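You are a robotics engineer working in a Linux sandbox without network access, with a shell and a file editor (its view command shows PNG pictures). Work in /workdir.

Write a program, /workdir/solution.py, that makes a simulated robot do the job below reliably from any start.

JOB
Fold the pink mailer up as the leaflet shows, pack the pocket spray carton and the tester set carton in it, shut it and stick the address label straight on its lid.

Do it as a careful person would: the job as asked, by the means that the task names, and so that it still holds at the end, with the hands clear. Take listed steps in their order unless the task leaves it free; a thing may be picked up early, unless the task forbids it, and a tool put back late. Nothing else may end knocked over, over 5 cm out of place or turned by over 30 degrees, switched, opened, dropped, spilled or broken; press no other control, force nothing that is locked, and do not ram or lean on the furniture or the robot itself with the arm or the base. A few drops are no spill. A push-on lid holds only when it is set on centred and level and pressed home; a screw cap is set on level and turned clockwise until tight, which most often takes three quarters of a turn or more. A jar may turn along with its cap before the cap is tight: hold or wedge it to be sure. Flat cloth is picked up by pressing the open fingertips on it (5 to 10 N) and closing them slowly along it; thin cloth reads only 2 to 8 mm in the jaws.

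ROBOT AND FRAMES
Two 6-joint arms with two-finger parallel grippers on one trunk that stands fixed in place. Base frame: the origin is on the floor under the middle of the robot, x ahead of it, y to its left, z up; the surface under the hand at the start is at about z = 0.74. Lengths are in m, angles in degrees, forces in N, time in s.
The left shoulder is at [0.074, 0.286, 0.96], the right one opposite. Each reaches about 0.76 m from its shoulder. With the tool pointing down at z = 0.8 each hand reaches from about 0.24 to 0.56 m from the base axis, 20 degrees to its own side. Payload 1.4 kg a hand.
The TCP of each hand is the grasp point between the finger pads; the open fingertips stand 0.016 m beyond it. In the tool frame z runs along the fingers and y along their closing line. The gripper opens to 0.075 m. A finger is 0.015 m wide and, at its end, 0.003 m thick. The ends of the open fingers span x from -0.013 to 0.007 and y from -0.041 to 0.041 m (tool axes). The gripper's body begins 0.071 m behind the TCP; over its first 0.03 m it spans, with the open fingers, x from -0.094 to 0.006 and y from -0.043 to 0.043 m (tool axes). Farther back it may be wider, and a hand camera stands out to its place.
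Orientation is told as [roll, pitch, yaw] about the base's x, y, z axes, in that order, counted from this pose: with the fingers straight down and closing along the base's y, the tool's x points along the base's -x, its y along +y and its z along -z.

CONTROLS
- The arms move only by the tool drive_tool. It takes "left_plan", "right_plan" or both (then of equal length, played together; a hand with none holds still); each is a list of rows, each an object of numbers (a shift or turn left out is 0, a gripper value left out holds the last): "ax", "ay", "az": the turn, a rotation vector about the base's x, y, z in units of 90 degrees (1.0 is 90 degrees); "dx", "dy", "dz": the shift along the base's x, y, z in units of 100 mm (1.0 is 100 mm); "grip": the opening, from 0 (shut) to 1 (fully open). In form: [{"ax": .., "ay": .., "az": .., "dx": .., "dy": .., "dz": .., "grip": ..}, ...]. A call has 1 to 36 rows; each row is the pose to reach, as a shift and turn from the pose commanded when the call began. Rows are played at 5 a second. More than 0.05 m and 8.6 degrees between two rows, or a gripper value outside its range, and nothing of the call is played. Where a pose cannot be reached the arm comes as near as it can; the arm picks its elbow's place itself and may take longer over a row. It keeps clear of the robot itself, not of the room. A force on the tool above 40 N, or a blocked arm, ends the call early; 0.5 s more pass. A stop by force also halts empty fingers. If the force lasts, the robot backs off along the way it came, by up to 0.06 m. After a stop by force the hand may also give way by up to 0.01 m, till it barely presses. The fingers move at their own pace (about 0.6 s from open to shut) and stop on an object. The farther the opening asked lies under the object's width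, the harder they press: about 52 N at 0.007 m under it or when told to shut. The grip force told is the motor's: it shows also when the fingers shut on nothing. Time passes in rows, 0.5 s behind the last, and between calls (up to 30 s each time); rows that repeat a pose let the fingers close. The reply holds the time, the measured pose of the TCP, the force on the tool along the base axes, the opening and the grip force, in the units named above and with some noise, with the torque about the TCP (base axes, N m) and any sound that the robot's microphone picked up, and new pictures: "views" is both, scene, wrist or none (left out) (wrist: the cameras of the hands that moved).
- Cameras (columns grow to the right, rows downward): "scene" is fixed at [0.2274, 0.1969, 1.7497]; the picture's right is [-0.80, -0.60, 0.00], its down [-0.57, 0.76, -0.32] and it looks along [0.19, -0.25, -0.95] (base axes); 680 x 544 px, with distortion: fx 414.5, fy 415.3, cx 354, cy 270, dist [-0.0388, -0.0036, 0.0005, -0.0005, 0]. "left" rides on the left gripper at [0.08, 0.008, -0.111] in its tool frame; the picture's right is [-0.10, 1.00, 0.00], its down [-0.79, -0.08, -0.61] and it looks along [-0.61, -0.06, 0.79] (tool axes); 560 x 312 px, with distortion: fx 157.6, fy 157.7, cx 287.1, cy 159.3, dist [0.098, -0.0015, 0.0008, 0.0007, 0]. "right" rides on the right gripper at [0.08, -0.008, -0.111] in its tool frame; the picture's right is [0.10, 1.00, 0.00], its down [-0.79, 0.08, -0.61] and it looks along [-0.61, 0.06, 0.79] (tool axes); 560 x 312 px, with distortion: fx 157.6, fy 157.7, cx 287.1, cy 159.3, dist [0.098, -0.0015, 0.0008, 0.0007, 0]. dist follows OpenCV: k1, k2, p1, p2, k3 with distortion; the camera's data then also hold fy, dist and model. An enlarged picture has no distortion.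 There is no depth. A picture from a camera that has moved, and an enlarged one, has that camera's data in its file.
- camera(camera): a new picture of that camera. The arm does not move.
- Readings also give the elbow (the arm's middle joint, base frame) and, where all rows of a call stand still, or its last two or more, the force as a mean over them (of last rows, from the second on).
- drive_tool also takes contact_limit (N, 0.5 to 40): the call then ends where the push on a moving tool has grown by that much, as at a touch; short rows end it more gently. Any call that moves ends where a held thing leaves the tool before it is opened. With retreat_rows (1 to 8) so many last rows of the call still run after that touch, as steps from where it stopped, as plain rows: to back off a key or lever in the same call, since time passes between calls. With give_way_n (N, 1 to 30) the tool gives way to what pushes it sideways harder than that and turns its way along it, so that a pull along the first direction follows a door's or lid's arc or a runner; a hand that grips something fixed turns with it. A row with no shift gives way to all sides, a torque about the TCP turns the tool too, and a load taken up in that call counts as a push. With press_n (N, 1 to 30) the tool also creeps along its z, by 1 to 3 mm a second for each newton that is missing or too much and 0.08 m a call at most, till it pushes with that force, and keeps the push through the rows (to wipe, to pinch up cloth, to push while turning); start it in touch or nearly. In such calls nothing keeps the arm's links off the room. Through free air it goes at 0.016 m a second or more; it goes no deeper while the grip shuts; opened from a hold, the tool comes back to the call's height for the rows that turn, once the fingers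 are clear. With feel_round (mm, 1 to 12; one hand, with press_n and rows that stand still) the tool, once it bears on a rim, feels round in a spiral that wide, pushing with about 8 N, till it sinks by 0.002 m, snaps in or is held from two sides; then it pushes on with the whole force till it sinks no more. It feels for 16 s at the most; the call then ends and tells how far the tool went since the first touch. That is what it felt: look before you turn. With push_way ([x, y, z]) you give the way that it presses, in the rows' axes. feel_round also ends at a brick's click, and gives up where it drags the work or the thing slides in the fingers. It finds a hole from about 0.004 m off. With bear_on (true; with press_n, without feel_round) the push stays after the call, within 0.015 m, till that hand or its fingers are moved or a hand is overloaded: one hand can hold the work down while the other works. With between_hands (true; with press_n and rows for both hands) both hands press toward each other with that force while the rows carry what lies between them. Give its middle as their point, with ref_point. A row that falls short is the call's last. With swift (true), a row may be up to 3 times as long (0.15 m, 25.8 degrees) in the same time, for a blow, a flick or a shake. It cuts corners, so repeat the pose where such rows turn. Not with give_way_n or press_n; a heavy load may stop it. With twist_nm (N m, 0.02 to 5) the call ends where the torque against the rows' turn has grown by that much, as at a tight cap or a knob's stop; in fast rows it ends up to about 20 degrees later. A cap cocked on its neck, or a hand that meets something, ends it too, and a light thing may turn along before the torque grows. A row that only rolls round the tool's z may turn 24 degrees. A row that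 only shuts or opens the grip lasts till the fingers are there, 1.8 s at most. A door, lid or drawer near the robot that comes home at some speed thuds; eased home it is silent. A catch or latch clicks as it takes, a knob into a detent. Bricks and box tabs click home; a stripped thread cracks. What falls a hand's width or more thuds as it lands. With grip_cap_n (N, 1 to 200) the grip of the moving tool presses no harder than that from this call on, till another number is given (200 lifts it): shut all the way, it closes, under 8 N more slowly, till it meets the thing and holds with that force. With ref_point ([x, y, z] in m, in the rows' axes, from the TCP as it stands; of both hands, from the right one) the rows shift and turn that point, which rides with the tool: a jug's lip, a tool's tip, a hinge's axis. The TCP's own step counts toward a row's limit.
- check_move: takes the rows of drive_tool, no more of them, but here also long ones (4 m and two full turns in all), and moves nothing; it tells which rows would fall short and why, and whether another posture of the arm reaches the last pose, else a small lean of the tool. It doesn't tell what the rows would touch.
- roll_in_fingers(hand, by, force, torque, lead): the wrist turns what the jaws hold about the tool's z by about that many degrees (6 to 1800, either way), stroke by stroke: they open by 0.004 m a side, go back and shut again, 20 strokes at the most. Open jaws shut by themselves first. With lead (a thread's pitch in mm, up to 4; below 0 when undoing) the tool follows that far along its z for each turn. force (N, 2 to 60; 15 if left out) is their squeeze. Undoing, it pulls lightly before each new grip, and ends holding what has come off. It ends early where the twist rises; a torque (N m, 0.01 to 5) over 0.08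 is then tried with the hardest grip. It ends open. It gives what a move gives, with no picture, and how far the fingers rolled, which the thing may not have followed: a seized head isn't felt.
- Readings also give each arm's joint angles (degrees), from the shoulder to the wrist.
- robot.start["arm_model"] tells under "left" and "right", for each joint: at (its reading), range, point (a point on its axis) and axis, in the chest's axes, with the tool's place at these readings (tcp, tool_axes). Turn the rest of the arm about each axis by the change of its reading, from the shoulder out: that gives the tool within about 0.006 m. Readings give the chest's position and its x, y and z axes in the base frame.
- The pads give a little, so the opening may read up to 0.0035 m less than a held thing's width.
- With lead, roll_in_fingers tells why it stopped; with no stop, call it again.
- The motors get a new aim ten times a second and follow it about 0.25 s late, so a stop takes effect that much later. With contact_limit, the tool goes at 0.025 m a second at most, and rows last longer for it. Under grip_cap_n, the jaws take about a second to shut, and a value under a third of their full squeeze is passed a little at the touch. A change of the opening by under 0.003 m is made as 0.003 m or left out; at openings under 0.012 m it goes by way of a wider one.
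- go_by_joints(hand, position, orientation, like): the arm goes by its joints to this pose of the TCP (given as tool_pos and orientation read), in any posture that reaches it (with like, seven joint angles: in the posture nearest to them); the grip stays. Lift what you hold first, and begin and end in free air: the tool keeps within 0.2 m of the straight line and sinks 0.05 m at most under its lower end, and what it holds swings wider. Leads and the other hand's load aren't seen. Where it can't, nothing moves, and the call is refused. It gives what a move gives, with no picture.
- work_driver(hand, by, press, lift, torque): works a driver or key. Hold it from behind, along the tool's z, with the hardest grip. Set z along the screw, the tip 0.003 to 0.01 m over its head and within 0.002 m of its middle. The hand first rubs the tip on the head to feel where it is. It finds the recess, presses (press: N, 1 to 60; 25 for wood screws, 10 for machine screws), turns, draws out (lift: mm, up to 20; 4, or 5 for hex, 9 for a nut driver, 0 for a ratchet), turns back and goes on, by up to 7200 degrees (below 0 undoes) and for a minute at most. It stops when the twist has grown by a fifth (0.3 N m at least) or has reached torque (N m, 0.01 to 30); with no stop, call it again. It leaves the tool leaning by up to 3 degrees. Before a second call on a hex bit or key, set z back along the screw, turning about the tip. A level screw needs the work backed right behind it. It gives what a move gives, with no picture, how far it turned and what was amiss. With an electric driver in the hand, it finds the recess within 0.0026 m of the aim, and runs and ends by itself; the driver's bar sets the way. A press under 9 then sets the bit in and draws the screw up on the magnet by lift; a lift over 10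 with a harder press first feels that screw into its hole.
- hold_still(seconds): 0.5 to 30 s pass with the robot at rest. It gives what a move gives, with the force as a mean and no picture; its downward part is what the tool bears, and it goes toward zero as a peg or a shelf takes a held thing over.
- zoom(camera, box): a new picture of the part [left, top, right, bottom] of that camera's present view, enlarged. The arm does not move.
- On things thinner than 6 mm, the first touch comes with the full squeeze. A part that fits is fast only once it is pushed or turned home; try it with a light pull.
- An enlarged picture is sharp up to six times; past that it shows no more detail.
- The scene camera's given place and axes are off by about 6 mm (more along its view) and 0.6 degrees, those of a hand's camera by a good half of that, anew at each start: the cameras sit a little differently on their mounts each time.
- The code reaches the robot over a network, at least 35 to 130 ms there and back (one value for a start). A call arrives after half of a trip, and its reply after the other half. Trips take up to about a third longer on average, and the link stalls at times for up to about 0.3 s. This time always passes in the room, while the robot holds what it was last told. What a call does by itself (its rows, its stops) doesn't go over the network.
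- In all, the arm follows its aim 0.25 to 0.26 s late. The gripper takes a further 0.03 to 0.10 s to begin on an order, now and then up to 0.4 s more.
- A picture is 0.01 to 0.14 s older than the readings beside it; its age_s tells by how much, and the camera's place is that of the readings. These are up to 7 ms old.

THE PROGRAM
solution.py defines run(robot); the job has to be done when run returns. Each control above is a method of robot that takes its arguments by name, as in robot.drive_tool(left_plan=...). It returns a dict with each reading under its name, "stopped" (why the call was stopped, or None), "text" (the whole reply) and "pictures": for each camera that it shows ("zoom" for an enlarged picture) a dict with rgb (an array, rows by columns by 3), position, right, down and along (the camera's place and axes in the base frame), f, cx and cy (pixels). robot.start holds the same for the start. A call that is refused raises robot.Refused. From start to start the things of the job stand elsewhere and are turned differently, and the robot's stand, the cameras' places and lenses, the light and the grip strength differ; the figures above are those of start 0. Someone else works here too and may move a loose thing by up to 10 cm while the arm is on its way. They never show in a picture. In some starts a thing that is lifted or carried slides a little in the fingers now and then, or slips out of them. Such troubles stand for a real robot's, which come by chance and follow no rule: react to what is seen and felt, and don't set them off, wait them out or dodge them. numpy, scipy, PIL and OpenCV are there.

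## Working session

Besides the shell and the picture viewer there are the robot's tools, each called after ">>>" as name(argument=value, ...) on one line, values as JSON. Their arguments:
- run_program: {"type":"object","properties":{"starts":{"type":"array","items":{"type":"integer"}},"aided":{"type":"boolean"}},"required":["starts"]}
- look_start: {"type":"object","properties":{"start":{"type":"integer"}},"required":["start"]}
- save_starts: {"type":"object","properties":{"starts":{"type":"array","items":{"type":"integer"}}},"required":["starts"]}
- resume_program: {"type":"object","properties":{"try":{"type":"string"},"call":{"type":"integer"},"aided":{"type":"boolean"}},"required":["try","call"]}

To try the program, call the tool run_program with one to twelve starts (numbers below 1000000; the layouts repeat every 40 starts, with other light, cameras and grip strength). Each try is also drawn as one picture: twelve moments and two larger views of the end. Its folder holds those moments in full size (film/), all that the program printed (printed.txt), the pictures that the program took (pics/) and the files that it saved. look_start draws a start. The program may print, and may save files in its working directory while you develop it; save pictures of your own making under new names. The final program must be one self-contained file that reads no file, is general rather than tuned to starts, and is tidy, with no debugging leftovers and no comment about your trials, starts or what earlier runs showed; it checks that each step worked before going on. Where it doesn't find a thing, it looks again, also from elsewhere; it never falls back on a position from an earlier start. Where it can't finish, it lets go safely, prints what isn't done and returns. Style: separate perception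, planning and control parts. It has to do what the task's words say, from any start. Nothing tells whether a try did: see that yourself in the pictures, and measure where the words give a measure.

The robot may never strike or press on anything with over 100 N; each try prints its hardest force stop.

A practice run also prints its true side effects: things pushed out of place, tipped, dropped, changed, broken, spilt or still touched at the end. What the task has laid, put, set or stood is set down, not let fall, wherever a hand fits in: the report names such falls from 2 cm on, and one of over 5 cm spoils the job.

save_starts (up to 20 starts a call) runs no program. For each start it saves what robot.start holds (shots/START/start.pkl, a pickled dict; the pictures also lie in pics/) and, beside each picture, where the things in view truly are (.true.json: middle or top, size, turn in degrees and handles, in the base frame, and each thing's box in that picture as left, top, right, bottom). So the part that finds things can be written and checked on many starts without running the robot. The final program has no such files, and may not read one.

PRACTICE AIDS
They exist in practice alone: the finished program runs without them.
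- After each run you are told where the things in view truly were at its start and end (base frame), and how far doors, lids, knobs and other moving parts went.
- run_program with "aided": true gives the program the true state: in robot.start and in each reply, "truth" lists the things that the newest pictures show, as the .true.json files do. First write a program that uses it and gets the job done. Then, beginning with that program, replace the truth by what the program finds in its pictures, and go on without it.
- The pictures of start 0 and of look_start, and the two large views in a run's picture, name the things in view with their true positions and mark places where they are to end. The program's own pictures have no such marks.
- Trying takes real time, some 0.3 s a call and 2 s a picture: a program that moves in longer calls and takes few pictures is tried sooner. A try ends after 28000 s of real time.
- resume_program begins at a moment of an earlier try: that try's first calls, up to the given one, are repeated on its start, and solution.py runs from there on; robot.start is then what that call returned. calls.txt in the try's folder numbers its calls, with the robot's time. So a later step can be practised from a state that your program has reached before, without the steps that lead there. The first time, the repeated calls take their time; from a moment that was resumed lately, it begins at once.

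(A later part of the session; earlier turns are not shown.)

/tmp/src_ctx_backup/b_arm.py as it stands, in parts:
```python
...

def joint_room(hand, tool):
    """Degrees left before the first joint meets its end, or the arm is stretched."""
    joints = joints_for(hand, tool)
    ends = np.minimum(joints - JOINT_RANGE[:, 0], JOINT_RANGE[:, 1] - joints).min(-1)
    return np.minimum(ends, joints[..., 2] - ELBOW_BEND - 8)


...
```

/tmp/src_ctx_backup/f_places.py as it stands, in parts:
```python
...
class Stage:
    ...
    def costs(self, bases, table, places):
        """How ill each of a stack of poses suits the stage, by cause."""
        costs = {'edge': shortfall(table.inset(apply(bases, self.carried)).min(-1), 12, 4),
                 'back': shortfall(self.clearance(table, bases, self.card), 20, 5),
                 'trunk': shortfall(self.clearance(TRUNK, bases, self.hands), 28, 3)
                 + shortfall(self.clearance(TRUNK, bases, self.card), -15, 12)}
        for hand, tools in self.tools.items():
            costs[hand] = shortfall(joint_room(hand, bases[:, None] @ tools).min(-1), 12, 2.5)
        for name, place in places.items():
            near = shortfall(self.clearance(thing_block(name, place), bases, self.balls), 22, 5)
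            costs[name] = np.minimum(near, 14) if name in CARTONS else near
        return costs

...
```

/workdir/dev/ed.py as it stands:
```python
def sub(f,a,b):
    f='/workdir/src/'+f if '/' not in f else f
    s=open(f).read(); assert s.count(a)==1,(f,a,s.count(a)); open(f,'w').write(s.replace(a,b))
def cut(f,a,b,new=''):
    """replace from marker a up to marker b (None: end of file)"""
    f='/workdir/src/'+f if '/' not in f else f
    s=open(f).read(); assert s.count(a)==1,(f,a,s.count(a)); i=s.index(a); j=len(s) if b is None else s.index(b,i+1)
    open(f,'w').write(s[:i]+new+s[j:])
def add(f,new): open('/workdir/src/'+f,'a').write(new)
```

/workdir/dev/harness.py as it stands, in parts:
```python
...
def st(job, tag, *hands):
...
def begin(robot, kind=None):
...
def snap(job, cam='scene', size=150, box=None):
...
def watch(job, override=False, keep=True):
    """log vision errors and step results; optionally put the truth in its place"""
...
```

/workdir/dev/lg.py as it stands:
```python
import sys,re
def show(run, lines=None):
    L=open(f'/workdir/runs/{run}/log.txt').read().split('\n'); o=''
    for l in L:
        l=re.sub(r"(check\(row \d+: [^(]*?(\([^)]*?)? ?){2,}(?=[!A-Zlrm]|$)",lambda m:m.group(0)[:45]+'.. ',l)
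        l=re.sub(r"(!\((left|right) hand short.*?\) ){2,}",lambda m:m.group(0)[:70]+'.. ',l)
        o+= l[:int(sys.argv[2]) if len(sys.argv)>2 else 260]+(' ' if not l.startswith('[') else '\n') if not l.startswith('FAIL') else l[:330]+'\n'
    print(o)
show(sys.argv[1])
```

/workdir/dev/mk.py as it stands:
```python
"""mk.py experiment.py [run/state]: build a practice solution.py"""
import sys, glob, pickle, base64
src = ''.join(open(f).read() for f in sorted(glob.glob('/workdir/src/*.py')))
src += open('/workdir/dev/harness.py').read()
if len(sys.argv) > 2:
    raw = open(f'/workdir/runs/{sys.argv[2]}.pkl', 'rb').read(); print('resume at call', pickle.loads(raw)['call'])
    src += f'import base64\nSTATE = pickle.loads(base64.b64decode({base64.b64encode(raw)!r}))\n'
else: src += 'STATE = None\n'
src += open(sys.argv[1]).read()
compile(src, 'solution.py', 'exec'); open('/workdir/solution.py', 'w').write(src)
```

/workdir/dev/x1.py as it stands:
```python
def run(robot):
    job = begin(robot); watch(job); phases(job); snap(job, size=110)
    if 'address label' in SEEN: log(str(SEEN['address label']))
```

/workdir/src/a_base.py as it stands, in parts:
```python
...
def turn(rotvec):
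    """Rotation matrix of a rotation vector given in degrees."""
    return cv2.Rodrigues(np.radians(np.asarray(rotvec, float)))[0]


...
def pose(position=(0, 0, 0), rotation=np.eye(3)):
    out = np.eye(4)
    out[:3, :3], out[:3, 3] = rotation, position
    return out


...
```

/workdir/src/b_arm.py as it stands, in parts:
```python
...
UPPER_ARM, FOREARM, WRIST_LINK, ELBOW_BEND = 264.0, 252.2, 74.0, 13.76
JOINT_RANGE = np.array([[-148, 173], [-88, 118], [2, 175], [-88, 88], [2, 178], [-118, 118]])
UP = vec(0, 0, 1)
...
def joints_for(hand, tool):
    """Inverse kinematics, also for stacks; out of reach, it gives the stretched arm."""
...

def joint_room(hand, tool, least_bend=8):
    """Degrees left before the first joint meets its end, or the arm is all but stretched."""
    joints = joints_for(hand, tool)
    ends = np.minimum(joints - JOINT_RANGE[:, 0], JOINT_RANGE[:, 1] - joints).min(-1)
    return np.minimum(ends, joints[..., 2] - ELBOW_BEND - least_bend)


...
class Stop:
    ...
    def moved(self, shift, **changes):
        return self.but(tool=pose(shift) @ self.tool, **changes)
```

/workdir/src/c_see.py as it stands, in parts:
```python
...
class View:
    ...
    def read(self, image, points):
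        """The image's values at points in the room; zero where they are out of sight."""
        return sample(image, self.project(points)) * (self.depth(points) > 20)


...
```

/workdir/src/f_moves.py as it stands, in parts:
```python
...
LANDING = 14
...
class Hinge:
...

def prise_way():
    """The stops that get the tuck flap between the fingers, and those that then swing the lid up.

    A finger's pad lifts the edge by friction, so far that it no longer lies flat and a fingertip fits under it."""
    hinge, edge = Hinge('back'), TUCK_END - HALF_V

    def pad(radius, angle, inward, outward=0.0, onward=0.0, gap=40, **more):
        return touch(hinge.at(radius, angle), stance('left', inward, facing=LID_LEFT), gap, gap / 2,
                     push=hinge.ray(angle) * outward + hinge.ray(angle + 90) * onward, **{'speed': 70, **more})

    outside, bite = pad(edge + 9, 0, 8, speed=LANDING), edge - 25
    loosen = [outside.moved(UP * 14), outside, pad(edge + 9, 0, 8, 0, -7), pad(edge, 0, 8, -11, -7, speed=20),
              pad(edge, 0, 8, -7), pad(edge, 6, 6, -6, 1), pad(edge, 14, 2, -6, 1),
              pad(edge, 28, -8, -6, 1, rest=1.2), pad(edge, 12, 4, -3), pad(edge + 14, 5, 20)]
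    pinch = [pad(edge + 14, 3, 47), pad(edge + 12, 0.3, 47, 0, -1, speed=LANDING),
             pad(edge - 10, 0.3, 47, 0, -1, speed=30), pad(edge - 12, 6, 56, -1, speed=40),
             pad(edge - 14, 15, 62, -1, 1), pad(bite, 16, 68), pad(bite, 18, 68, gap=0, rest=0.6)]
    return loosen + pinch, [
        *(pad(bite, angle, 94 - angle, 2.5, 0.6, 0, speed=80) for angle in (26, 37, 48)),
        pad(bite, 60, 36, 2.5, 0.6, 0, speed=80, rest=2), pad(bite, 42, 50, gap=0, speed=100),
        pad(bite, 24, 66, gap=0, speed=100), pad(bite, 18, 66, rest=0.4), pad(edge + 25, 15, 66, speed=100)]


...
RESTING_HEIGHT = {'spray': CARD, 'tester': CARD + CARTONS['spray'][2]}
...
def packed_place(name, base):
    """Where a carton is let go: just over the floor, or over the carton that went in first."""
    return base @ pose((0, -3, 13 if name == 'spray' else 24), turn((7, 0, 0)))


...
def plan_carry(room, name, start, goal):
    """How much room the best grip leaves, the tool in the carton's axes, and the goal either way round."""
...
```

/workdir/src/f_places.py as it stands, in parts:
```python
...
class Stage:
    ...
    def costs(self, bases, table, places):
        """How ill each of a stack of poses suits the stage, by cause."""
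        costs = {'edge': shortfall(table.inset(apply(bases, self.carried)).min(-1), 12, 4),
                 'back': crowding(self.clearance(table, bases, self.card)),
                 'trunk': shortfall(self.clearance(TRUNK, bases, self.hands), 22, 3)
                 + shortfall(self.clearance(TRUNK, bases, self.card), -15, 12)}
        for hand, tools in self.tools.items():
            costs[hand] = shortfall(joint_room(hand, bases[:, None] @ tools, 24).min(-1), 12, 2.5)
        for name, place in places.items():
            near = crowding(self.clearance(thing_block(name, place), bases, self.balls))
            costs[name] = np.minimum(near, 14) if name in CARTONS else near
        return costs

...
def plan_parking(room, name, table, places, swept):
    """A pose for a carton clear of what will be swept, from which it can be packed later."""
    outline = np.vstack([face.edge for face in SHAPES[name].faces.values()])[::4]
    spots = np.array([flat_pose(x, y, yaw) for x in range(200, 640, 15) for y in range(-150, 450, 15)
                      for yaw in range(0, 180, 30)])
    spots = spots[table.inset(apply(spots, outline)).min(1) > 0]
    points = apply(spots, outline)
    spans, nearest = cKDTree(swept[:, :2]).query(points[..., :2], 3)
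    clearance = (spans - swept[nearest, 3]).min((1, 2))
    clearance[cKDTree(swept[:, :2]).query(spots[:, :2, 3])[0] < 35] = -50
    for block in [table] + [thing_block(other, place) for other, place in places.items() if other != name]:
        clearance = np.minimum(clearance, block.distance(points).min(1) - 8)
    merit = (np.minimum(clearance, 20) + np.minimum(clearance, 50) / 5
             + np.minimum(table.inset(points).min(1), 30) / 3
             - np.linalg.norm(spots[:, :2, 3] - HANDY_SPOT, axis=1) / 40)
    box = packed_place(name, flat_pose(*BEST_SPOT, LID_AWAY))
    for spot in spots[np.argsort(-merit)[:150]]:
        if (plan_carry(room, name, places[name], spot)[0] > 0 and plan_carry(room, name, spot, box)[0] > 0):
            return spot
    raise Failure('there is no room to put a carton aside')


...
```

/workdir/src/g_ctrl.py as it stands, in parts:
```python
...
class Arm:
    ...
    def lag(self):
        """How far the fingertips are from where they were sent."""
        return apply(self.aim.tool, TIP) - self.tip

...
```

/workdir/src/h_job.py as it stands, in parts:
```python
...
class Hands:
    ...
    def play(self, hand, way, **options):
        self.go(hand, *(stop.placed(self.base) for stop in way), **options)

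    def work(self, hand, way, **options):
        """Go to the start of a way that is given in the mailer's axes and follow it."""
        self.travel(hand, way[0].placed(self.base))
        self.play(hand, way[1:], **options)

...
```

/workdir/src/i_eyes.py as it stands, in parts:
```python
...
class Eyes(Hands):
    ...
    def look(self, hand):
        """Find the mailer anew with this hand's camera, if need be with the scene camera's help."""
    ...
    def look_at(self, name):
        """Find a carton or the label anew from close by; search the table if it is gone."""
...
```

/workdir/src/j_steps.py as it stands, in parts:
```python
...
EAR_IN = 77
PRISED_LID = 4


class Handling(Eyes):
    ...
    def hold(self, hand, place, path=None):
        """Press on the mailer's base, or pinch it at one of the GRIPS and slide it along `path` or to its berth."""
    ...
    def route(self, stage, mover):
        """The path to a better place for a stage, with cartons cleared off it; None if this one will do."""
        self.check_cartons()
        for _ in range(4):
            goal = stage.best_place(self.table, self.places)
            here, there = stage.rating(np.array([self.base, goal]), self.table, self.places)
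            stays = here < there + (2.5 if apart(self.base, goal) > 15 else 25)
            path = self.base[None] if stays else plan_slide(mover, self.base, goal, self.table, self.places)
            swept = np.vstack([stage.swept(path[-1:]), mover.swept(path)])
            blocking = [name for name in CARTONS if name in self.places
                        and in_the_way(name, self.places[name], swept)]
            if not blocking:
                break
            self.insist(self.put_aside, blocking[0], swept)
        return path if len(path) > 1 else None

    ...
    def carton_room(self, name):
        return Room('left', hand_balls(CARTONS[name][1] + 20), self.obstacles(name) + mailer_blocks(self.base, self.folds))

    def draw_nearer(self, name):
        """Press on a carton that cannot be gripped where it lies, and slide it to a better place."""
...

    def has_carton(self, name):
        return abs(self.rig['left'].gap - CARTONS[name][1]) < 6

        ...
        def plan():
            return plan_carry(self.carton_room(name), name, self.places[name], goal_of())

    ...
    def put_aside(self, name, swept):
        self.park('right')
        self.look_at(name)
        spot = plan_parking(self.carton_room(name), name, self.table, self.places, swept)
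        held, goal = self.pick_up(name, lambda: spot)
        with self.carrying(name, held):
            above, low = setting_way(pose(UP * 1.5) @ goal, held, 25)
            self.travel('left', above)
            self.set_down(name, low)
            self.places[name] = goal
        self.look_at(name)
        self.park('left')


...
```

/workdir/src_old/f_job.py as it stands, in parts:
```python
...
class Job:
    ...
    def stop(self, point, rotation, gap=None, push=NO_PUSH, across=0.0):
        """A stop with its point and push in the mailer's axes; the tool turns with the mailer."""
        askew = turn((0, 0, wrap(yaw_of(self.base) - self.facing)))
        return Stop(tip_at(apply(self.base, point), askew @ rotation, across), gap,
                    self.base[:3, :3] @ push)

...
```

```bash
cd /workdir && cat > /tmp/e.py <<'E'
exec(open('/workdir/dev/ed.py').read())
sub('b_arm.py', "[2, 175]", "[40, 175]")
sub('b_arm.py', """def joint_room(hand, tool, least_bend=8):
    \"\"\"Degrees left before the first joint meets its end, or the arm is all but stretched.\"\"\"
    joints = joints_for(hand, tool)
    ends = np.minimum(joints - JOINT_RANGE[:, 0], JOINT_RANGE[:, 1] - joints).min(-1)
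    return np.minimum(ends, joints[..., 2] - ELBOW_BEND - least_bend)
""", """def joint_room(hand, tool):
    \"\"\"Degrees left before the first joint meets its end; the elbow's end is put short of the stretched arm.\"\"\"
    joints = joints_for(hand, tool)
    return np.minimum(joints - JOINT_RANGE[:, 0], JOINT_RANGE[:, 1] - joints).min(-1)
""")
sub('f_places.py', "bases[:, None] @ tools, 24)", "bases[:, None] @ tools)")
E
python /tmp/e.py; cat dev/dry.py
```

```text
exec(open('/workdir/dev/state.py').read())
import time, sys
from multiprocessing import Pool
class Dry(Job):
    def __init__(s,base,t,pl): s.base,s.table,s.places,s.folds=base,t,dict(pl),{}; s.o=''; s.dr=[]
    def stand_clear(s): pass
    def check_cartons(s): pass
    def insist(s,f,*a): return f(*a)
    def put_aside(s,name,swept):
        p=plan_parking(s.carton_room(name),name,s.table,s.places,swept); s.places[name]=p
        s.o+=f' {name[:2]}>{P(p)}c{(thing_block(name,p).distance(swept[:,:3])-swept[:,3]).min():.0f}'
    def to(s,stage,mover,col):
        path=s.route(stage,mover)
        if path is not None:
            c=mover.costs(path,s.table,s.places); s.o+=' ~'+','.join(f'{k[:2]}{v[2:].max():.0f}' for k,v in c.items() if v[2:].max()>8)
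            if not mover.tools:
                p=path; n=0
                while len(p)>2: k=len(plan_drag(p,s.table,s.obstacles())['left']); p=p[k-1:]; n+=1
                s.o+=f'x{n}'
            s.base=path[-1]
        s.o+=P(s.base)+','.join(f'{k[:2]}{v[0]:.0f}' for k,v in stage.costs(s.base[None],s.table,s.places).items() if v[0]>4)
        s.dr.append((apply(s.base,stage.card[stage.card[:,2]<20,:3]),col))
def one(s):
    d=Dry(*offline(s)); t0=time.time()
    try:
        d.to(wall_stage(),Stage(LID_LEFT, {}, {}, np.array([(0, 41, 0)]) + BASE_CORNERS / 2),(255,0,0)); d.folds=dict(WALLS_UP)
        d.to(side_stage('right'),Stage(-90,d.folds,{'left':pinch_way('left','front',d.folds)[-1:]}),(0,0,255)); d.folds.update(side_folded('right'))
        d.to(side_stage('left'),Stage(-90,d.folds,{'right':pinch_way('right','front',d.folds)[-1:]}),(0,160,0)); d.folds=dict(TRAY)
        d.o+=' E'+','.join(f'{plan_carry(d.carton_room(n),n,d.places[n],packed_place(n,d.base))[0]:.0f}' for n in CARTONS)
        h,g=plan_finish(d.table,d.places['label']); st=lid_stage(h,g); b=st.best_place(d.table,{'label':d.places['label']})
        d.o+=f' {h[0]}L{g.slope},{g.askew},{g.flip}{P(b)}'+','.join(f'{k[:2]}{v[0]:.0f}' for k,v in st.costs(b[None],d.table,{'label':d.places['label']}).items() if v[0]>3)
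    except Failure as e: d.o+=' FAIL '+str(e)
    return f'{s:2d}{d.o} {time.time()-t0:.0f}s',chart(d.table,d.places,d.dr)
with Pool(2) as p: R=p.map(one,[int(a) for a in sys.argv[1:]] or [s for s in range(20) if s!=13],1)
print('\n'.join(r[0] for r in R)); montage([r[1] for r in R if r[1] is not None],1320)
```

```bash
cd /workdir && timeout 560 python dev/dry.py $(seq 0 19) 2>&1 | tail -22
```

```text
 0 te>(590,210,120)c49 ~x1(420,-45,0) ~(405,45,-90)(405,45,-90) E12,10 lL60,0,-1(390,0,-90) 37s
 1 sp>(575,300,0)c34 ~x1(405,-15,-0) ~(405,30,-90)(405,30,-90) E10,-2 rL60,-15,1(375,-90,-90)ri4 37s
 2 sp>(620,270,0)c59 te>(500,270,0)c24 ~x2(390,15,8) ~(390,120,-82) ~(405,0,-90) E10,12 lL60,0,-1(390,0,-90) 28s
 3 sp>(545,270,60)c24 ~x1(405,-15,0) ~(405,30,-90)(405,30,-90) E12,10 lL60,0,-1(390,0,-90) 21s
 4 ~x1(390,0,0) ~ba24(405,30,-90)(405,30,-90) E10,12 lL65,-45,1(360,-15,-82) 19s
 5 ~x2(450,-15,8)la12 sp>(530,150,90)c44 ~(375,180,-82) ~(375,-15,-98) E12,12 lL60,0,-1(390,0,-90) 29s
 6 sp>(275,270,0)c20 te>(575,270,0)c55 ~x1(435,-15,8) ~(405,90,-90) ~(405,-15,-90) E2,10 lL60,15,-1(360,-45,-90) 41s
 7 te>(575,330,0)c30 ~x1(450,-45,0) ~(345,45,-74) ~(405,-15,-90) E12,10 lL60,0,-1(390,0,-90) 38s
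 8 te>(620,300,120)c53 ~x1(450,-30,0) ~(435,75,-90)(435,75,-90) E12,1 lL60,-30,1(345,-30,-82) 30s
 9 sp>(575,300,150)c48 ~x1(420,45,8) ~(435,60,-90)(435,60,-90) E10,4 lL60,-30,1(360,-15,-82) 25s
10 ~x2(435,-15,0)la6 ~(345,90,-74)ed4 ~(405,-15,-90) E12,12 lL60,0,-1(390,0,-90) 21s
11 ~x1(420,-60,8)la12 te>(530,345,90)c53 ~(405,150,-90) ~(405,30,-90) E10,12 lL60,0,-1(390,0,-90) 23s
12 sp>(635,285,150)c55 ~x1(405,-15,8) ~(405,-15,-90)(405,-15,-90) E10,12 lL60,0,-1(390,0,-90) 22s
13 ~x1(405,-60,0) ~(405,-15,-90)(405,-15,-90) E12,-31 lL75,-60,1(360,-15,-82) 18s
14 sp>(515,315,90)c26 te>(245,330,60)c24 ~x2(375,45,8)tr15 ~ba24,tr27(375,150,-82) ~(405,-15,-90) E12,11 lL60,0,-1(390,0,-90) 33s
15 te>(605,285,0)c54 ~x1(420,-15,0) ~(420,90,-90) ~(405,-15,-90) E12,10 lL60,0,-1(390,0,-90) 28s
16 sp>(275,315,30)c49 ~x1(390,0,-0) ~(405,105,-90) ~(405,-15,-90) E11,10 lL60,0,-1(390,0,-90) 39s
17 sp>(590,255,150)c121 ~x2(390,-60,16) ~(345,90,-74) ~(405,-60,-90) E10,12 lL60,0,-1(390,0,-90) 39s
18 ~x1(480,-45,0) sp>(305,300,90)c52 ~(435,90,-90)(435,90,-90) E12,3 lL70,0,-1(390,0,-90) 30s
19 sp>(485,345,90)c26 ~x1(390,60,8) ~(375,165,-82) ~(405,45,-90) E12,3 lL60,0,-1(390,0,-90) 30s
```

```bash
cd /workdir && python dev/mk.py dev/x1.py
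```

```text
(no output)
```

>>> run_program(starts=[17,18,3,7,8,9], aided=true)

```text
start 17: the program ran to its end; ended at 1231 s after 620 calls; force stops 1, the hardest at 40 N; side effects: none; picture: runs/142_start17/film.png
truly, at the start (base frame, m): pink mailer middle [0.33, -0.009, 0.741], turned -153.0 degrees; pocket spray carton middle [0.281, 0.172, 0.749], turned 77.0 degrees; pink mailer inside top [0.332, -0.013, 0.742], turned -153.0 degrees; tester set carton middle [0.472, 0.195, 0.748], turned 159.0 degrees; address label middle [0.412, -0.329, 0.815], turned -128.0 degrees; pink mailer right back ear middle [0.271, -0.128, 0.741], turned to 0.0 degrees (shut 90.0, open 0.0); pink mailer right lid wing middle [0.315, -0.197, 0.741], turned to 0.0 degrees (shut 90.0, open 0.0); pink mailer back wall middle [0.367, -0.081, 0.741], turned to -0.0 degrees (shut 90.0, open 0.0); pink mailer lid middle [0.403, -0.151, 0.741], turned to -0.0 degrees (shut 90.0, open 0.0); pink mailer right outer wall middle [0.226, -0.062, 0.741], turned to -0.0 degrees (shut 90.0, open 0.0); pink mailer front wall middle [0.294, 0.062, 0.741], turned to 0.0 degrees (shut 90.0, open 0.0); pink mailer left front ear middle [0.389, 0.11, 0.741], turned to -0.0 degrees (shut 90.0, open 0.0); pink mailer right wall top middle [0.198, -0.076, 0.741], turned to -0.0 degrees (shut 90.0, open 0.0); pink mailer right inner wall middle [0.17, -0.091, 0.741], turned to -0.0 degrees (shut 90.0, open 0.0); pink mailer tuck flap middle [0.437, -0.219, 0.741], turned to -0.0 degrees (shut 90.0, open 0.0); pink mailer right front ear middle [0.2, 0.013, 0.741], turned to -0.0 degrees (shut 90.0, open 0.0)
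truly, at the end (base frame, m): pink mailer middle [0.41, -0.014, 0.741], turned -95.0 degrees; address label middle [0.405, -0.029, 0.799], turned -96.0 degrees; label feeder middle [0.446, -0.356, 0.777], turned -128.0 degrees; pink mailer left wall top middle [0.417, 0.07, 0.8], turned to 83.2 degrees (shut 90.0, open 0.0)
truly, parts that move: pink mailer right back ear turns from 90 (shut) to 0 (open) degrees: 0 at the start, -11.3 to 140.7 on the way, 89.5 at the end; pink mailer right lid wing turns from 90 (shut) to 0 (open) degrees: 0 at the start, 0 to 157 on the way, 92.9 at the end; pink mailer back wall turns from 90 (shut) to 0 (open) degrees: -0 at the start, -0.1 to 141.6 on the way, 91 at the end; pink mailer lid turns from 90 (shut) to 0 (open) degrees: -0 at the start, -13.6 to 91.5 on the way, 91.5 at the end; pink mailer right outer wall turns from 90 (shut) to 0 (open) degrees: -0 at the start, -0 to 89.9 on the way, 89.5 at the end; pink mailer front wall turns from 90 (shut) to 0 (open) degrees: 0 at the start, 0 to 143.5 on the way, 89.4 at the end; pink mailer left front ear turns from 90 (shut) to 0 (open) degrees: -0 at the start, -15.8 to 136.9 on the way, 89.4 at the end; pink mailer right wall top turns from 90 (shut) to 0 (open) degrees: -0 at the start, -0 to 89.7 on the way, 89.4 at the end
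FAIL raise_back_wall: the back wall does not stand r<-5,1,0> l<-3,-1,0> !!STOP@178(stopped in row 14 (left hand): the force on the tool passed its limit ) CLEAR@178(a hand was stopped on its way) m<0,0,0 B5/-0> L=9
END t=1231 i-96 t-83 sp(5,1,-180)z11 te(2,-8,-0)z29 la(15,-4,-1)z59

start 18: the program ran to its end; ended at 275 s after 132 calls; force stops 0; side effects: none; picture: runs/142_start18/film.png
truly, at the start (base frame, m): pink mailer middle [0.431, 0.048, 0.741], turned -116.0 degrees; pocket spray carton middle [0.38, 0.272, 0.749], turned -138.0 degrees; pink mailer inside top [0.434, 0.047, 0.742], turned -116.0 degrees; tester set carton middle [0.62, 0.22, 0.748], turned 113.0 degrees; address label middle [0.298, -0.241, 0.815], turned -87.0 degrees; pink mailer right inner wall middle [0.351, -0.113, 0.741], turned to -0.0 degrees (shut 90.0, open 0.0); pink mailer right wall top middle [0.365, -0.085, 0.741], turned to -0.0 degrees (shut 90.0, open 0.0); pink mailer right outer wall middle [0.379, -0.056, 0.741], turned to -0.0 degrees (shut 90.0, open 0.0); label feeder middle [0.341, -0.239, 0.777], turned -87.0 degrees; pink mailer right front ear middle [0.313, -0.012, 0.741], turned to -0.0 degrees (shut 90.0, open 0.0); pink mailer left front ear middle [0.407, 0.179, 0.741], turned to -0.0 degrees (shut 90.0, open 0.0); pink mailer right back ear middle [0.454, -0.082, 0.741], turned to 0.0 degrees (shut 90.0, open 0.0); pink mailer front wall middle [0.359, 0.084, 0.741], turned to 0.0 degrees (shut 90.0, open 0.0); pink mailer left outer wall middle [0.482, 0.153, 0.741], turned to -0.0 degrees (shut 90.0, open 0.0); pink mailer left wall top middle [0.497, 0.182, 0.741], turned to -0.0 degrees (shut 90.0, open 0.0); pink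 mailer left inner wall middle [0.511, 0.21, 0.741], turned to -0.0 degrees (shut 90.0, open 0.0)
truly, at the end (base frame, m): pink mailer middle [0.482, -0.029, 0.741], turned -12.0 degrees; pocket spray carton middle [0.38, 0.272, 0.749], turned -138.0 degrees; pink mailer inside top [0.483, -0.025, 0.743], turned -12.0 degrees; tester set carton middle [0.62, 0.22, 0.748], turned 113.0 degrees; address label middle [0.298, -0.241, 0.815], turned -87.0 degrees; label feeder middle [0.341, -0.239, 0.777], turned -87.0 degrees; pink mailer left lid wing middle [0.417, 0.148, 0.741], turned to 0.3 degrees (shut 90.0, open 0.0)
truly, parts that move: pink mailer right inner wall turns from 90 (shut) to 0 (open) degrees: -0 at the start, -0 to 0.5 on the way, 0.4 at the end; pink mailer right wall top turns from 90 (shut) to 0 (open) degrees: -0 at the start, -0.4 to 0.5 on the way, -0.3 at the end; pink mailer right outer wall turns from 90 (shut) to 0 (open) degrees: -0 at the start, -0.1 to -0 on the way, 0 at the end; pink mailer right front ear turns from 90 (shut) to 0 (open) degrees: -0 at the start, -0 to -0 on the way, 0 at the end; pink mailer left front ear turns from 90 (shut) to 0 (open) degrees: -0 at the start, -0 to 0.4 on the way, 0.4 at the end; pink mailer right back ear turns from 90 (shut) to 0 (open) degrees: 0 at the start, 0 to 0 on the way, 0 at the end; pink mailer front wall turns from 90 (shut) to 0 (open) degrees: 0 at the start, 0 to 0.3 on the way, 0.3 at the end; pink mailer left outer wall turns from 90 (shut) to 0 (open) degrees: -0 at the start, -0 to 0.2 on the way, 0.2 at the end
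FAIL put_aside tester: there is no room to put a carton aside la<5,-4,-0> sp<2,-0,1> te<1,1,0> la<5,-4,-0> te<-5,-2,0> 
FAIL put_aside tester: there is no room to put a carton aside CLEAR@54(there is no room to put a carton aside) te<-6,-2,-0> 
FAIL put_aside tester: there is no room to put a carton aside CLEAR@62(there is no room to put a carton aside) te<-5,-2,-0> 
FAIL lay_out_blank: there is no room to put a carton aside 
FAIL put_aside tester: there is no room to put a carton aside CLEAR@70(there is no room to put a carton aside) te<-5,-2,-1> 
FAIL put_aside tester: there is no room to put a carton aside CLEAR@80(there is no room to put a carton aside) te<-6,-2,-0> 
FAIL put_aside tester: there is no room to put a carton aside CLEAR@88(there is no room to put a carton aside) te<-6,-3,-0> 
FAIL lay_out_blank: there is no room to put a carton aside 
FAIL put_aside tester: there is no room to put a carton aside CLEAR@96(there is no room to put a carton aside) te<-5,-2,-1> 
FAIL put_aside tester: there is no room to put a carton aside CLEAR@106(there is no room to put a carton aside) te<-5,-1,-0> 
FAIL put_aside tester: there is no room to put a carton aside CLEAR@116(there is no room to put a carton aside) te<-5,-3,-0> 
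FAIL lay_out_blank: there is no room to put a carton aside 
GAVE UP in step 2: there is no room to put a carton aside
END t=275 B0 be+0 be-0 F0 fe+0 fe-0 i+0 i--0 L-0 o+0 o-0 t+-0 t--0 T0 sp(-162,273,-126)z9 te(83,272,125)z8 la(-136,-246,-75)z75

start 3: the program ran to its end; ended at 1034 s after 520 calls; force stops 0; side effects: none; picture: runs/142_start3/film.png
truly, at the start (base frame, m): pink mailer middle [0.496, -0.137, 0.741], turned -1.0 degrees; pocket spray carton middle [0.385, 0.206, 0.749], turned 97.0 degrees; pink mailer inside top [0.496, -0.133, 0.742], turned -1.0 degrees; tester set carton middle [0.631, 0.233, 0.748], turned -146.0 degrees; address label middle [0.431, -0.392, 0.815], turned -121.0 degrees; pink mailer left inner wall middle [0.316, -0.134, 0.741], turned to -0.0 degrees (shut 90.0, open 0.0); pink mailer left lid wing middle [0.4, 0.025, 0.741], turned to 0.0 degrees (shut 90.0, open 0.0); pink mailer left wall top middle [0.347, -0.135, 0.741], turned to -0.0 degrees (shut 90.0, open 0.0); pink mailer left outer wall middle [0.379, -0.135, 0.741], turned to -0.0 degrees (shut 90.0, open 0.0); pink mailer left back ear middle [0.39, -0.057, 0.741], turned to 0.0 degrees (shut 90.0, open 0.0); pink mailer left front ear middle [0.388, -0.214, 0.741], turned to -0.0 degrees (shut 90.0, open 0.0); pink mailer lid middle [0.498, 0.022, 0.741], turned to -0.0 degrees (shut 90.0, open 0.0); pink mailer tuck flap middle [0.499, 0.098, 0.741], turned to -0.0 degrees (shut 90.0, open 0.0); pink mailer front wall middle [0.494, -0.217, 0.741], turned to 0.0 degrees (shut 90.0, open 0.0); pink mailer back wall middle [0.497, -0.057, 0.741], turned to -0.0 degrees (shut 90.0, open 0.0); label feeder middle [0.468, -0.414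, 0.777], turned -121.0 degrees
truly, at the end (base frame, m): address label middle [0.411, -0.01, 0.799], turned -88.0 degrees; label feeder middle [0.468, -0.413, 0.777], turned -121.0 degrees
truly, parts that move: pink mailer left inner wall turns from 90 (shut) to 0 (open) degrees: -0 at the start, -0 to 110 on the way, 94.1 at the end; pink mailer left lid wing turns from 90 (shut) to 0 (open) degrees: 0 at the start, 0 to 171.6 on the way, 101.9 at the end; pink mailer left wall top turns from 90 (shut) to 0 (open) degrees: -0 at the start, -0.1 to 85.8 on the way, 85.2 at the end; pink mailer left outer wall turns from 90 (shut) to 0 (open) degrees: -0 at the start, -0.4 to 89.9 on the way, 89.5 at the end; pink mailer left back ear turns from 90 (shut) to 0 (open) degrees: 0 at the start, -5.4 to 143.2 on the way, 89.5 at the end; pink mailer left front ear turns from 90 (shut) to 0 (open) degrees: -0 at the start, -16.9 to 143.1 on the way, 89.4 at the end; pink mailer lid turns from 90 (shut) to 0 (open) degrees: -0 at the start, -12.1 to 91.5 on the way, 91.5 at the end; pink mailer tuck flap turns from 90 (shut) to 0 (open) degrees: -0 at the start, -3.5 to 114.9 on the way, 88.1 at the end
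END t=1034 i+86 i-94 t-85 sp(6,-7,180)z11 te(2,-8,-179)z29 la(19,6,0)z59

start 7: the program ran to its end; ended at 1052 s after 541 calls; force stops 0; side effects: none; picture: runs/142_start7/film.png
truly, at the start (base frame, m): pink mailer middle [0.374, 0.027, 0.741], turned -110.0 degrees; pocket spray carton middle [0.369, 0.295, 0.749], turned -34.0 degrees; pink mailer inside top [0.378, 0.025, 0.742], turned -110.0 degrees; tester set carton middle [0.517, 0.297, 0.748], turned -145.0 degrees; address label middle [0.433, -0.366, 0.815], turned -95.0 degrees; pink mailer left front ear middle [0.335, 0.153, 0.741], turned to -0.0 degrees (shut 90.0, open 0.0); pink mailer left wall top middle [0.424, 0.167, 0.741], turned to -0.0 degrees (shut 90.0, open 0.0); pink mailer left inner wall middle [0.434, 0.196, 0.741], turned to -0.0 degrees (shut 90.0, open 0.0); pink mailer left outer wall middle [0.413, 0.136, 0.741], turned to -0.0 degrees (shut 90.0, open 0.0); pink mailer right front ear middle [0.264, -0.047, 0.741], turned to -0.0 degrees (shut 90.0, open 0.0); pink mailer right wall top middle [0.324, -0.114, 0.741], turned to -0.0 degrees (shut 90.0, open 0.0); pink mailer right outer wall middle [0.335, -0.083, 0.741], turned to -0.0 degrees (shut 90.0, open 0.0); pink mailer right inner wall middle [0.314, -0.143, 0.741], turned to -0.0 degrees (shut 90.0, open 0.0); pink mailer front wall middle [0.298, 0.053, 0.741], turned to 0.0 degrees (shut 90.0, open 0.0); pink mailer left back ear middle [0.484, 0.101, 0.741], turned to 0.0 degrees (shut 90.0, open 0.0); pink mailer right back ear middle [0.413, -0.1, 0.741], turned to 0.0 degrees (shut 90.0, open 0.0)
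truly, at the end (base frame, m): pink mailer middle [0.408, 0.002, 0.741], turned -93.0 degrees; address label middle [0.411, -0.018, 0.799], turned -93.0 degrees; label feeder middle [0.476, -0.369, 0.777], turned -95.0 degrees; pink mailer left wall top middle [0.412, 0.086, 0.8], turned to 82.5 degrees (shut 90.0, open 0.0)
truly, parts that move: pink mailer left front ear turns from 90 (shut) to 0 (open) degrees: -0 at the start, -12 to 134.3 on the way, 89.4 at the end; pink mailer left wall top turns from 90 (shut) to 0 (open) degrees: -0 at the start, -0 to 86.9 on the way, 82.5 at the end; pink mailer left inner wall turns from 90 (shut) to 0 (open) degrees: -0 at the start, -0 to 108.5 on the way, 96.7 at the end; pink mailer left outer wall turns from 90 (shut) to 0 (open) degrees: -0 at the start, -0 to 90 on the way, 89.6 at the end; pink mailer right front ear turns from 90 (shut) to 0 (open) degrees: -0 at the start, -12 to 141.5 on the way, 89.4 at the end; pink mailer right wall top turns from 90 (shut) to 0 (open) degrees: -0 at the start, -0 to 91.2 on the way, 90.9 at the end; pink mailer right outer wall turns from 90 (shut) to 0 (open) degrees: -0 at the start, -0.1 to 90.4 on the way, 89.5 at the end; pink mailer right inner wall turns from 90 (shut) to 0 (open) degrees: -0 at the start, -0 to 109 on the way, 88.4 at the end
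END t=1051 i-97 t-82 sp(2,0,-1)z11 te(-3,-6,180)z29 la(20,4,0)z59

start 8: the program ran to its end; ended at 1209 s after 579 calls; force stops 0; side effects: none; picture: runs/142_start8/film.png
truly, at the start (base frame, m): pink mailer middle [0.373, -0.042, 0.741], turned -104.0 degrees; pocket spray carton middle [0.312, 0.27, 0.749], turned -3.0 degrees; pink mailer inside top [0.377, -0.043, 0.742], turned -104.0 degrees; tester set carton middle [0.465, 0.223, 0.748], turned -25.0 degrees; address label middle [0.395, -0.377, 0.815], turned -66.0 degrees; pink mailer right front ear middle [0.271, -0.127, 0.741], turned to -0.0 degrees (shut 90.0, open 0.0); pink mailer right outer wall middle [0.345, -0.156, 0.741], turned to -0.0 degrees (shut 90.0, open 0.0); pink mailer right wall top middle [0.337, -0.187, 0.741], turned to -0.0 degrees (shut 90.0, open 0.0); pink mailer right inner wall middle [0.33, -0.217, 0.741], turned to -0.0 degrees (shut 90.0, open 0.0); pink mailer front wall middle [0.295, -0.023, 0.741], turned to 0.0 degrees (shut 90.0, open 0.0); pink mailer right back ear middle [0.424, -0.165, 0.741], turned to 0.0 degrees (shut 90.0, open 0.0); pink mailer back wall middle [0.451, -0.062, 0.741], turned to -0.0 degrees (shut 90.0, open 0.0); pink mailer left front ear middle [0.321, 0.08, 0.741], turned to -0.0 degrees (shut 90.0, open 0.0); pink mailer right lid wing middle [0.505, -0.176, 0.741], turned to 0.0 degrees (shut 90.0, open 0.0); pink mailer left outer wall middle [0.4, 0.071, 0.741], turned to -0.0 degrees (shut 90.0, open 0.0); pink mailer left wall top middle [0.408, 0.102, 0.741], turned to -0.0 degrees (shut 90.0, open 0.0)
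truly, at the end (base frame, m): pink mailer middle [0.366, -0.026, 0.741], turned -84.0 degrees; address label middle [0.374, -0.045, 0.799], turned -84.0 degrees; label feeder middle [0.435, -0.36, 0.777], turned -66.0 degrees; pink mailer right wall top middle [0.375, -0.11, 0.8], turned to 90.4 degrees (shut 90.0, open 0.0); pink mailer right front ear middle [0.346, -0.113, 0.769], turned to 89.4 degrees (shut 90.0, open 0.0); pink mailer right outer wall middle [0.375, -0.113, 0.771], turned to 89.5 degrees (shut 90.0, open 0.0); pink mailer right inner wall middle [0.375, -0.107, 0.771], turned to 88.9 degrees (shut 90.0, open 0.0); pink mailer right lid wing middle [0.375, -0.1, 0.776], turned to 98.8 degrees (shut 90.0, open 0.0)
truly, parts that move: pink mailer right front ear turns from 90 (shut) to 0 (open) degrees: -0 at the start, -14.2 to 144 on the way, 89.4 at the end; pink mailer right outer wall turns from 90 (shut) to 0 (open) degrees: -0 at the start, -0 to 90.4 on the way, 89.5 at the end; pink mailer right wall top turns from 90 (shut) to 0 (open) degrees: -0 at the start, -0 to 90.7 on the way, 90.4 at the end; pink mailer right inner wall turns from 90 (shut) to 0 (open) degrees: -0 at the start, -0 to 110 on the way, 88.9 at the end; pink mailer front wall turns from 90 (shut) to 0 (open) degrees: 0 at the start, 0 to 143 on the way, 89.4 at the end; pink mailer right back ear turns from 90 (shut) to 0 (open) degrees: 0 at the start, -3.6 to 142 on the way, 89.5 at the end; pink mailer back wall turns from 90 (shut) to 0 (open) degrees: -0 at the start, -0.1 to 137.7 on the way, 91 at the end; pink mailer left front ear turns from 90 (shut) to 0 (open) degrees: -0 at the start, -14.2 to 135.6 on the way, 89.4 at the end
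FAIL fold_ears r: a back ear does not stay in r<-1,-1,0> m<-1,-0,-1 fe+85/85> l<-3,-0,-1> r<-1,-0,-0> m<-1,-1,-0 be+75/82> B=86 be+=82 F=85 fe+=85 L=7
FAIL fold_wing l: a wing does not stay in l<-1,-1,-1> m<-0,-1,-0 w-25/21> T=-8 w-=21
END t=1209 i-94 t-85 sp(1,-1,1)z11 te(1,2,1)z29 la(20,6,-0)z59

start 9: the program ran to its end; ended at 1216 s after 589 calls; force stops 0; side effects: pocket spray carton was let fall 2 cm into its place; picture: runs/142_start9/film.png
truly, at the start (base frame, m): pink mailer middle [0.474, -0.018, 0.741], turned 76.0 degrees; pocket spray carton middle [0.376, 0.257, 0.749], turned 57.0 degrees; pink mailer inside top [0.47, -0.017, 0.742], turned 76.0 degrees; tester set carton middle [0.226, 0.242, 0.748], turned 61.0 degrees; address label middle [0.275, -0.26, 0.815], turned -78.0 degrees; pink mailer left lid wing middle [0.294, -0.074, 0.741], turned to 0.0 degrees (shut 90.0, open 0.0); pink mailer left back ear middle [0.371, -0.102, 0.741], turned to 0.0 degrees (shut 90.0, open 0.0); label feeder middle [0.317, -0.251, 0.777], turned -78.0 degrees; pink mailer left wall top middle [0.437, -0.162, 0.741], turned to -0.0 degrees (shut 90.0, open 0.0); pink mailer left outer wall middle [0.445, -0.131, 0.741], turned to -0.0 degrees (shut 90.0, open 0.0); pink mailer lid middle [0.319, 0.021, 0.741], turned to -0.0 degrees (shut 90.0, open 0.0); pink mailer left inner wall middle [0.429, -0.193, 0.741], turned to -0.0 degrees (shut 90.0, open 0.0); pink mailer back wall middle [0.395, 0.002, 0.741], turned to -0.0 degrees (shut 90.0, open 0.0); pink mailer tuck flap middle [0.246, 0.04, 0.741], turned to -0.0 degrees (shut 90.0, open 0.0); pink mailer right lid wing middle [0.343, 0.117, 0.741], turned to 0.0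 degrees (shut 90.0, open 0.0); pink mailer left front ear middle [0.523, -0.141, 0.741], turned to -0.0 degrees (shut 90.0, open 0.0)
truly, at the end (base frame, m): pink mailer middle [0.378, -0.003, 0.741], turned -82.0 degrees; address label middle [0.382, -0.021, 0.799], turned -82.0 degrees; label feeder middle [0.317, -0.251, 0.777], turned -78.0 degrees; pink mailer right wall top middle [0.39, -0.087, 0.8], turned to 94.5 degrees (shut 90.0, open 0.0); pink mailer right front ear middle [0.361, -0.091, 0.769], turned to 89.4 degrees (shut 90.0, open 0.0)
truly, parts that move: pink mailer left lid wing turns from 90 (shut) to 0 (open) degrees: 0 at the start, -0.7 to 166.6 on the way, 98.8 at the end; pink mailer left back ear turns from 90 (shut) to 0 (open) degrees: 0 at the start, -0.5 to 140.7 on the way, 89.5 at the end; pink mailer left wall top turns from 90 (shut) to 0 (open) degrees: -0 at the start, -0 to 84.7 on the way, 83.8 at the end; pink mailer left outer wall turns from 90 (shut) to 0 (open) degrees: -0 at the start, -0 to 90 on the way, 89.6 at the end; pink mailer lid turns from 90 (shut) to 0 (open) degrees: -0 at the start, -14 to 91.5 on the way, 91.5 at the end; pink mailer left inner wall turns from 90 (shut) to 0 (open) degrees: -0 at the start, -0 to 111.7 on the way, 95.5 at the end; pink mailer back wall turns from 90 (shut) to 0 (open) degrees: -0 at the start, -0.1 to 135.7 on the way, 91 at the end; pink mailer tuck flap turns from 90 (shut) to 0 (open) degrees: -0 at the start, -4 to 115.2 on the way, 88.1 at the end
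FAIL fold_ears r: a front ear does not stay in l<-4,-2,-0> r<-1,-2,0> m<-2,-3,1 fe+75/83> F=90 fe+=83
END t=1216 i+85 i-96 t+94 t-84 sp(-4,2,0)z11 te(-4,-4,0)z29 la(18,1,0)z59
```

```bash
cd /workdir && python dev/lg.py 142_start9 300 | grep pack; cat > dev/x2.py <<'E'
def run(robot):
    job = begin(robot); watch(job); OPT['stop'] = True
    job.hold('right', 'base'); job.look('left')
    pinch, swing = prise_way()
    job.work('left', pinch[:11]); st(job, '10', 'left')
    job.play('left', [pinch[11]]); st(job, '11', 'left'); snap(job, 'left', box=(180, 60, 400, 200))
    for k in (0.3, 0.6, 1):
        job.play('left', [pinch[11].moved((pinch[12].tool - pinch[11].tool)[:3, 3] * k, speed=30)]); st(job, f'12.{k}', 'left')
    snap(job, 'left', box=(180, 60, 400, 200)); snap(job, size=260)
E
python dev/mk.py dev/x2.py 142_start17/s3
```

```text
pack spray l<-6,-3,-0> sp<-4,8,0> MOVED sp<-4,7,-0> sp<1,0,1>  [s14 409]
pack tester l<-7,-3,-0> te<-1,1,-1> te<1,4,-0> MOVED l<-8,-3,-0> te<-1,2,1> L=5 [s15 447]
resume at call 162
```

>>> resume_program(try="142_start17", call=162, aided=true)

```text
start 17: the program crashed; ended at 332 s after 31 calls; force stops 1, the hardest at 40 N; side effects: none; picture: runs/143_start17/film.png
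truly, at the start (base frame, m): pink mailer middle [0.33, -0.009, 0.741], turned -153.0 degrees; pocket spray carton middle [0.281, 0.172, 0.749], turned 77.0 degrees; pink mailer inside top [0.332, -0.013, 0.742], turned -153.0 degrees; tester set carton middle [0.472, 0.195, 0.748], turned 159.0 degrees; address label middle [0.412, -0.329, 0.815], turned -128.0 degrees; pink mailer right back ear middle [0.271, -0.128, 0.741], turned to 0.0 degrees (shut 90.0, open 0.0); pink mailer right lid wing middle [0.315, -0.197, 0.741], turned to 0.0 degrees (shut 90.0, open 0.0); pink mailer back wall middle [0.367, -0.081, 0.741], turned to -0.0 degrees (shut 90.0, open 0.0); pink mailer lid middle [0.403, -0.151, 0.741], turned to -0.0 degrees (shut 90.0, open 0.0); pink mailer right outer wall middle [0.226, -0.062, 0.741], turned to -0.0 degrees (shut 90.0, open 0.0); pink mailer front wall middle [0.294, 0.062, 0.741], turned to 0.0 degrees (shut 90.0, open 0.0); pink mailer left front ear middle [0.389, 0.11, 0.741], turned to -0.0 degrees (shut 90.0, open 0.0); pink mailer right wall top middle [0.198, -0.076, 0.741], turned to -0.0 degrees (shut 90.0, open 0.0); pink mailer right inner wall middle [0.17, -0.091, 0.741], turned to -0.0 degrees (shut 90.0, open 0.0); pink mailer tuck flap middle [0.437, -0.219, 0.741], turned to -0.0 degrees (shut 90.0, open 0.0); pink mailer right front ear middle [0.2, 0.013, 0.741], turned to -0.0 degrees (shut 90.0, open 0.0)
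truly, at the end (base frame, m): pink mailer middle [0.408, -0.021, 0.741], turned 14.0 degrees; pocket spray carton middle [0.592, 0.244, 0.749], turned 149.0 degrees; pink mailer inside top [0.407, -0.017, 0.743], turned 14.0 degrees; tester set carton middle [0.476, 0.251, 0.748], turned 89.0 degrees; address label middle [0.412, -0.329, 0.815], turned -128.0 degrees; pink mailer tuck flap middle [0.352, 0.205, 0.762], turned to 1.4 degrees (shut 90.0, open 0.0); pink mailer front wall middle [0.427, -0.099, 0.741], turned to 0.0 degrees (shut 90.0, open 0.0); pink mailer lid middle [0.37, 0.133, 0.749], turned to 9.4 degrees (shut 90.0, open 0.0); pink mailer left front ear middle [0.323, -0.123, 0.741], turned to 0.5 degrees (shut 90.0, open 0.0); pink mailer left outer wall middle [0.295, -0.049, 0.741], turned to 0.0 degrees (shut 90.0, open 0.0); pink mailer back wall middle [0.389, 0.057, 0.741], turned to -0.0 degrees (shut 90.0, open 0.0); pink mailer right front ear middle [0.53, -0.073, 0.742], turned to 1.1 degrees (shut 90.0, open 0.0); pink mailer right outer wall middle [0.521, 0.006, 0.741], turned to 0.0 degrees (shut 90.0, open 0.0); pink mailer right lid wing middle [0.466, 0.157, 0.75], turned to 1.1 degrees (shut 90.0, open 0.0); pink mailer left wall top middle [0.264, -0.057, 0.741], turned to 0.0 degrees (shut 90.0, open 0.0); pink mailer left lid wing middle [0.274, 0.11, 0.75], turned to 0.6 degrees (shut 90.0, open 0.0)
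truly, parts that move: pink mailer right back ear turns from 90 (shut) to 0 (open) degrees: 0 at the start, 0 to 0.5 on the way, 0.5 at the end; pink mailer right lid wing turns from 90 (shut) to 0 (open) degrees: 0 at the start, 0 to 1.1 on the way, 1.1 at the end; pink mailer back wall turns from 90 (shut) to 0 (open) degrees: -0 at the start, -0.1 to 0.1 on the way, -0 at the end; pink mailer lid turns from 90 (shut) to 0 (open) degrees: -0 at the start, -0.2 to 9.6 on the way, 9.4 at the end; pink mailer right outer wall turns from 90 (shut) to 0 (open) degrees: -0 at the start, -0 to 0.1 on the way, 0 at the end; pink mailer front wall turns from 90 (shut) to 0 (open) degrees: 0 at the start, 0 to 0.8 on the way, 0 at the end; pink mailer left front ear turns from 90 (shut) to 0 (open) degrees: -0 at the start, -0 to 0.5 on the way, 0.5 at the end; pink mailer right wall top turns from 90 (shut) to 0 (open) degrees: -0 at the start, -0 to -0 on the way, 0 at the end
10: l[-2 263 26] lag[2 0 2] F[0 1 1] g40 box[3 1 0]y-0 L=10
11: l[-1 262 20] lag[1 -1 -4] F[0 -2 -3] g40 box[3 1 0]y-0 
12.0.3: l[-1 261 20] lag[1 -6 -4] F[0 -7 -6] g40 box[3 1 0]y-0 
12.0.6: l[0 258 20] lag[0 -11 -3] F[0 -9 -8] g40 box[3 1 0]y-0 
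Traceback (most recent call last):
  File "solution.py", line 2811, in run
    job.play('left', [pinch[11].moved((pinch[12].tool - pinch[11].tool)[:3, 3] * k, speed=30)]); st(job, f'12.{k}', 'left')
    ~~~~~~~~^^^^^^^^^^^^^^^^^^^^^^^^^^^^^^^^^^^^^^^^^^^^^^^^^^^^^^^^^^^^^^^^^^^^^^^^^^^^^^^^^^^
  File "solution.py", line 1950, in play
    self.go(hand, *(stop.placed(self.base) for stop in way), **options)
    ~~~~~~~^^^^^^^^^^^^^^^^^^^^^^^^^^^^^^^^^^^^^^^^^^^^^^^^^^^^^^^^^^^^
  File "solution.py", line 1910, in go
    self.move({hand: list(stops)}, **options)
    ~~~~~~~~~^^^^^^^^^^^^^^^^^^^^^^^^^^^^^^^^
  File "solution.py", line 1907, in move
    require(self.rig.move(ways, **options), 'a hand was stopped on its way')
    ~~~~~~~^^^^^^^^^^^^^^^^^^^^^^^^^^^^^^^^^^^^^^^^^^^^^^^^^^^^^^^^^^^^^^^^^
  File "solution.py", line 30, in require
    raise Failure(complaint)
<run_path>.Failure: a hand was stopped on its way
```

```bash
cd /workdir && cat > /tmp/e.py <<'E'
exec(open('/workdir/dev/ed.py').read())
cut('f_moves.py', 'def prise_way():', '    hinge, edge', '''def prise_way():
    """The stops that loosen the tuck flap and end on the table, that pinch it, and that swing the lid up.

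    A finger's pad lifts the edge by friction, so far that it no longer lies flat and a fingertip fits under it."""
''')
cut('f_moves.py', "              pad(edge, 28, -8, -6, 1, rest=1.2)", "        *(pad(bite, angle, 94", """              pad(edge, 28, -8, -6, 1, rest=1.2), pad(edge, 12, 4, -3), pad(edge + 14, 5, 20),
              pad(edge + 14, 3, 47), pad(edge + 12, 0.3, 47, 0, -2, speed=LANDING, rest=0.4)]
    pinch = [pad(edge + 12, 0.3, 47), pad(edge - 10, 0.3, 47, speed=30), pad(edge - 12, 6, 56, -1, speed=40),
             pad(edge - 14, 15, 62, -1, 1), pad(bite, 16, 68), pad(bite, 18, 68, gap=0, rest=0.6)]
    return loosen, pinch, [
""")
sub('j_steps.py', """                pinch, swing = prise_way()
                self.work('left', pinch)
""", """                loosen, pinch, swing = prise_way()
                self.work('left', loosen)
                self.play('left', [stop.moved(UP * (SKIMMING - self.rig['left'].lag[2])) for stop in pinch])
""")
sub('j_steps.py', "PRISED_LID = 4\n", "PRISED_LID = 4\nSKIMMING = 2\n")
sub('f_moves.py', "pose((0, -3, 13 if name == 'spray' else 24), turn((7, 0, 0)))", "pose((0, -2, RESTING_HEIGHT[name] + 5), turn((6, 0, 0)))")
sub('j_steps.py', """        for _ in range(4):
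            if plan()[0] < 0:
                self.draw_nearer(name)
                self.look_at(name)
        above, grip""", """        self.get_within_reach(name, goal_of)
        above, grip""")
sub('j_steps.py', """    def has_carton(self, name):
""", """    def get_within_reach(self, name, goal_of):
        for _ in range(4):
            if plan_carry(self.carton_room(name), name, self.places[name], goal_of())[0] > 0:
                break
            self.draw_nearer(name)
            self.look_at(name)

    def has_carton(self, name):
""")
sub('j_steps.py', """        spot = plan_parking(""", """        self.get_within_reach(name, lambda: self.places[name])
        spot = plan_parking(""")
sub('f_places.py', "np.argsort(-merit)[:150]", "np.argsort(-merit)[:400]")
E
python /tmp/e.py; grep -n "^CARTONS" src/*.py; sed -n '/^def prise_way/,/^def back_wall/p' src/f_moves.py | head -12; python dev/mk.py dev/x1.py
```

```text
src/a_base.py:190:CARTONS = {'spray': vec(95, 52, 18), 'tester': vec(82, 46, 17)}
def prise_way():
    """The stops that loosen the tuck flap and end on the table, that pinch it, and that swing the lid up.

    A finger's pad lifts the edge by friction, so far that it no longer lies flat and a fingertip fits under it."""
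    hinge, edge = Hinge('back'), TUCK_END - HALF_V

    def pad(radius, angle, inward, outward=0.0, onward=0.0, gap=40, **more):
        return touch(hinge.at(radius, angle), stance('left', inward, facing=LID_LEFT), gap, gap / 2,
                     push=hinge.ray(angle) * outward + hinge.ray(angle + 90) * onward, **{'speed': 70, **more})

    outside, bite = pad(edge + 9, 0, 8, speed=LANDING), edge - 25
    loosen = [outside.moved(UP * 14), outside, pad(edge + 9, 0, 8, 0, -7), pad(edge, 0, 8, -11, -7, speed=20),
```

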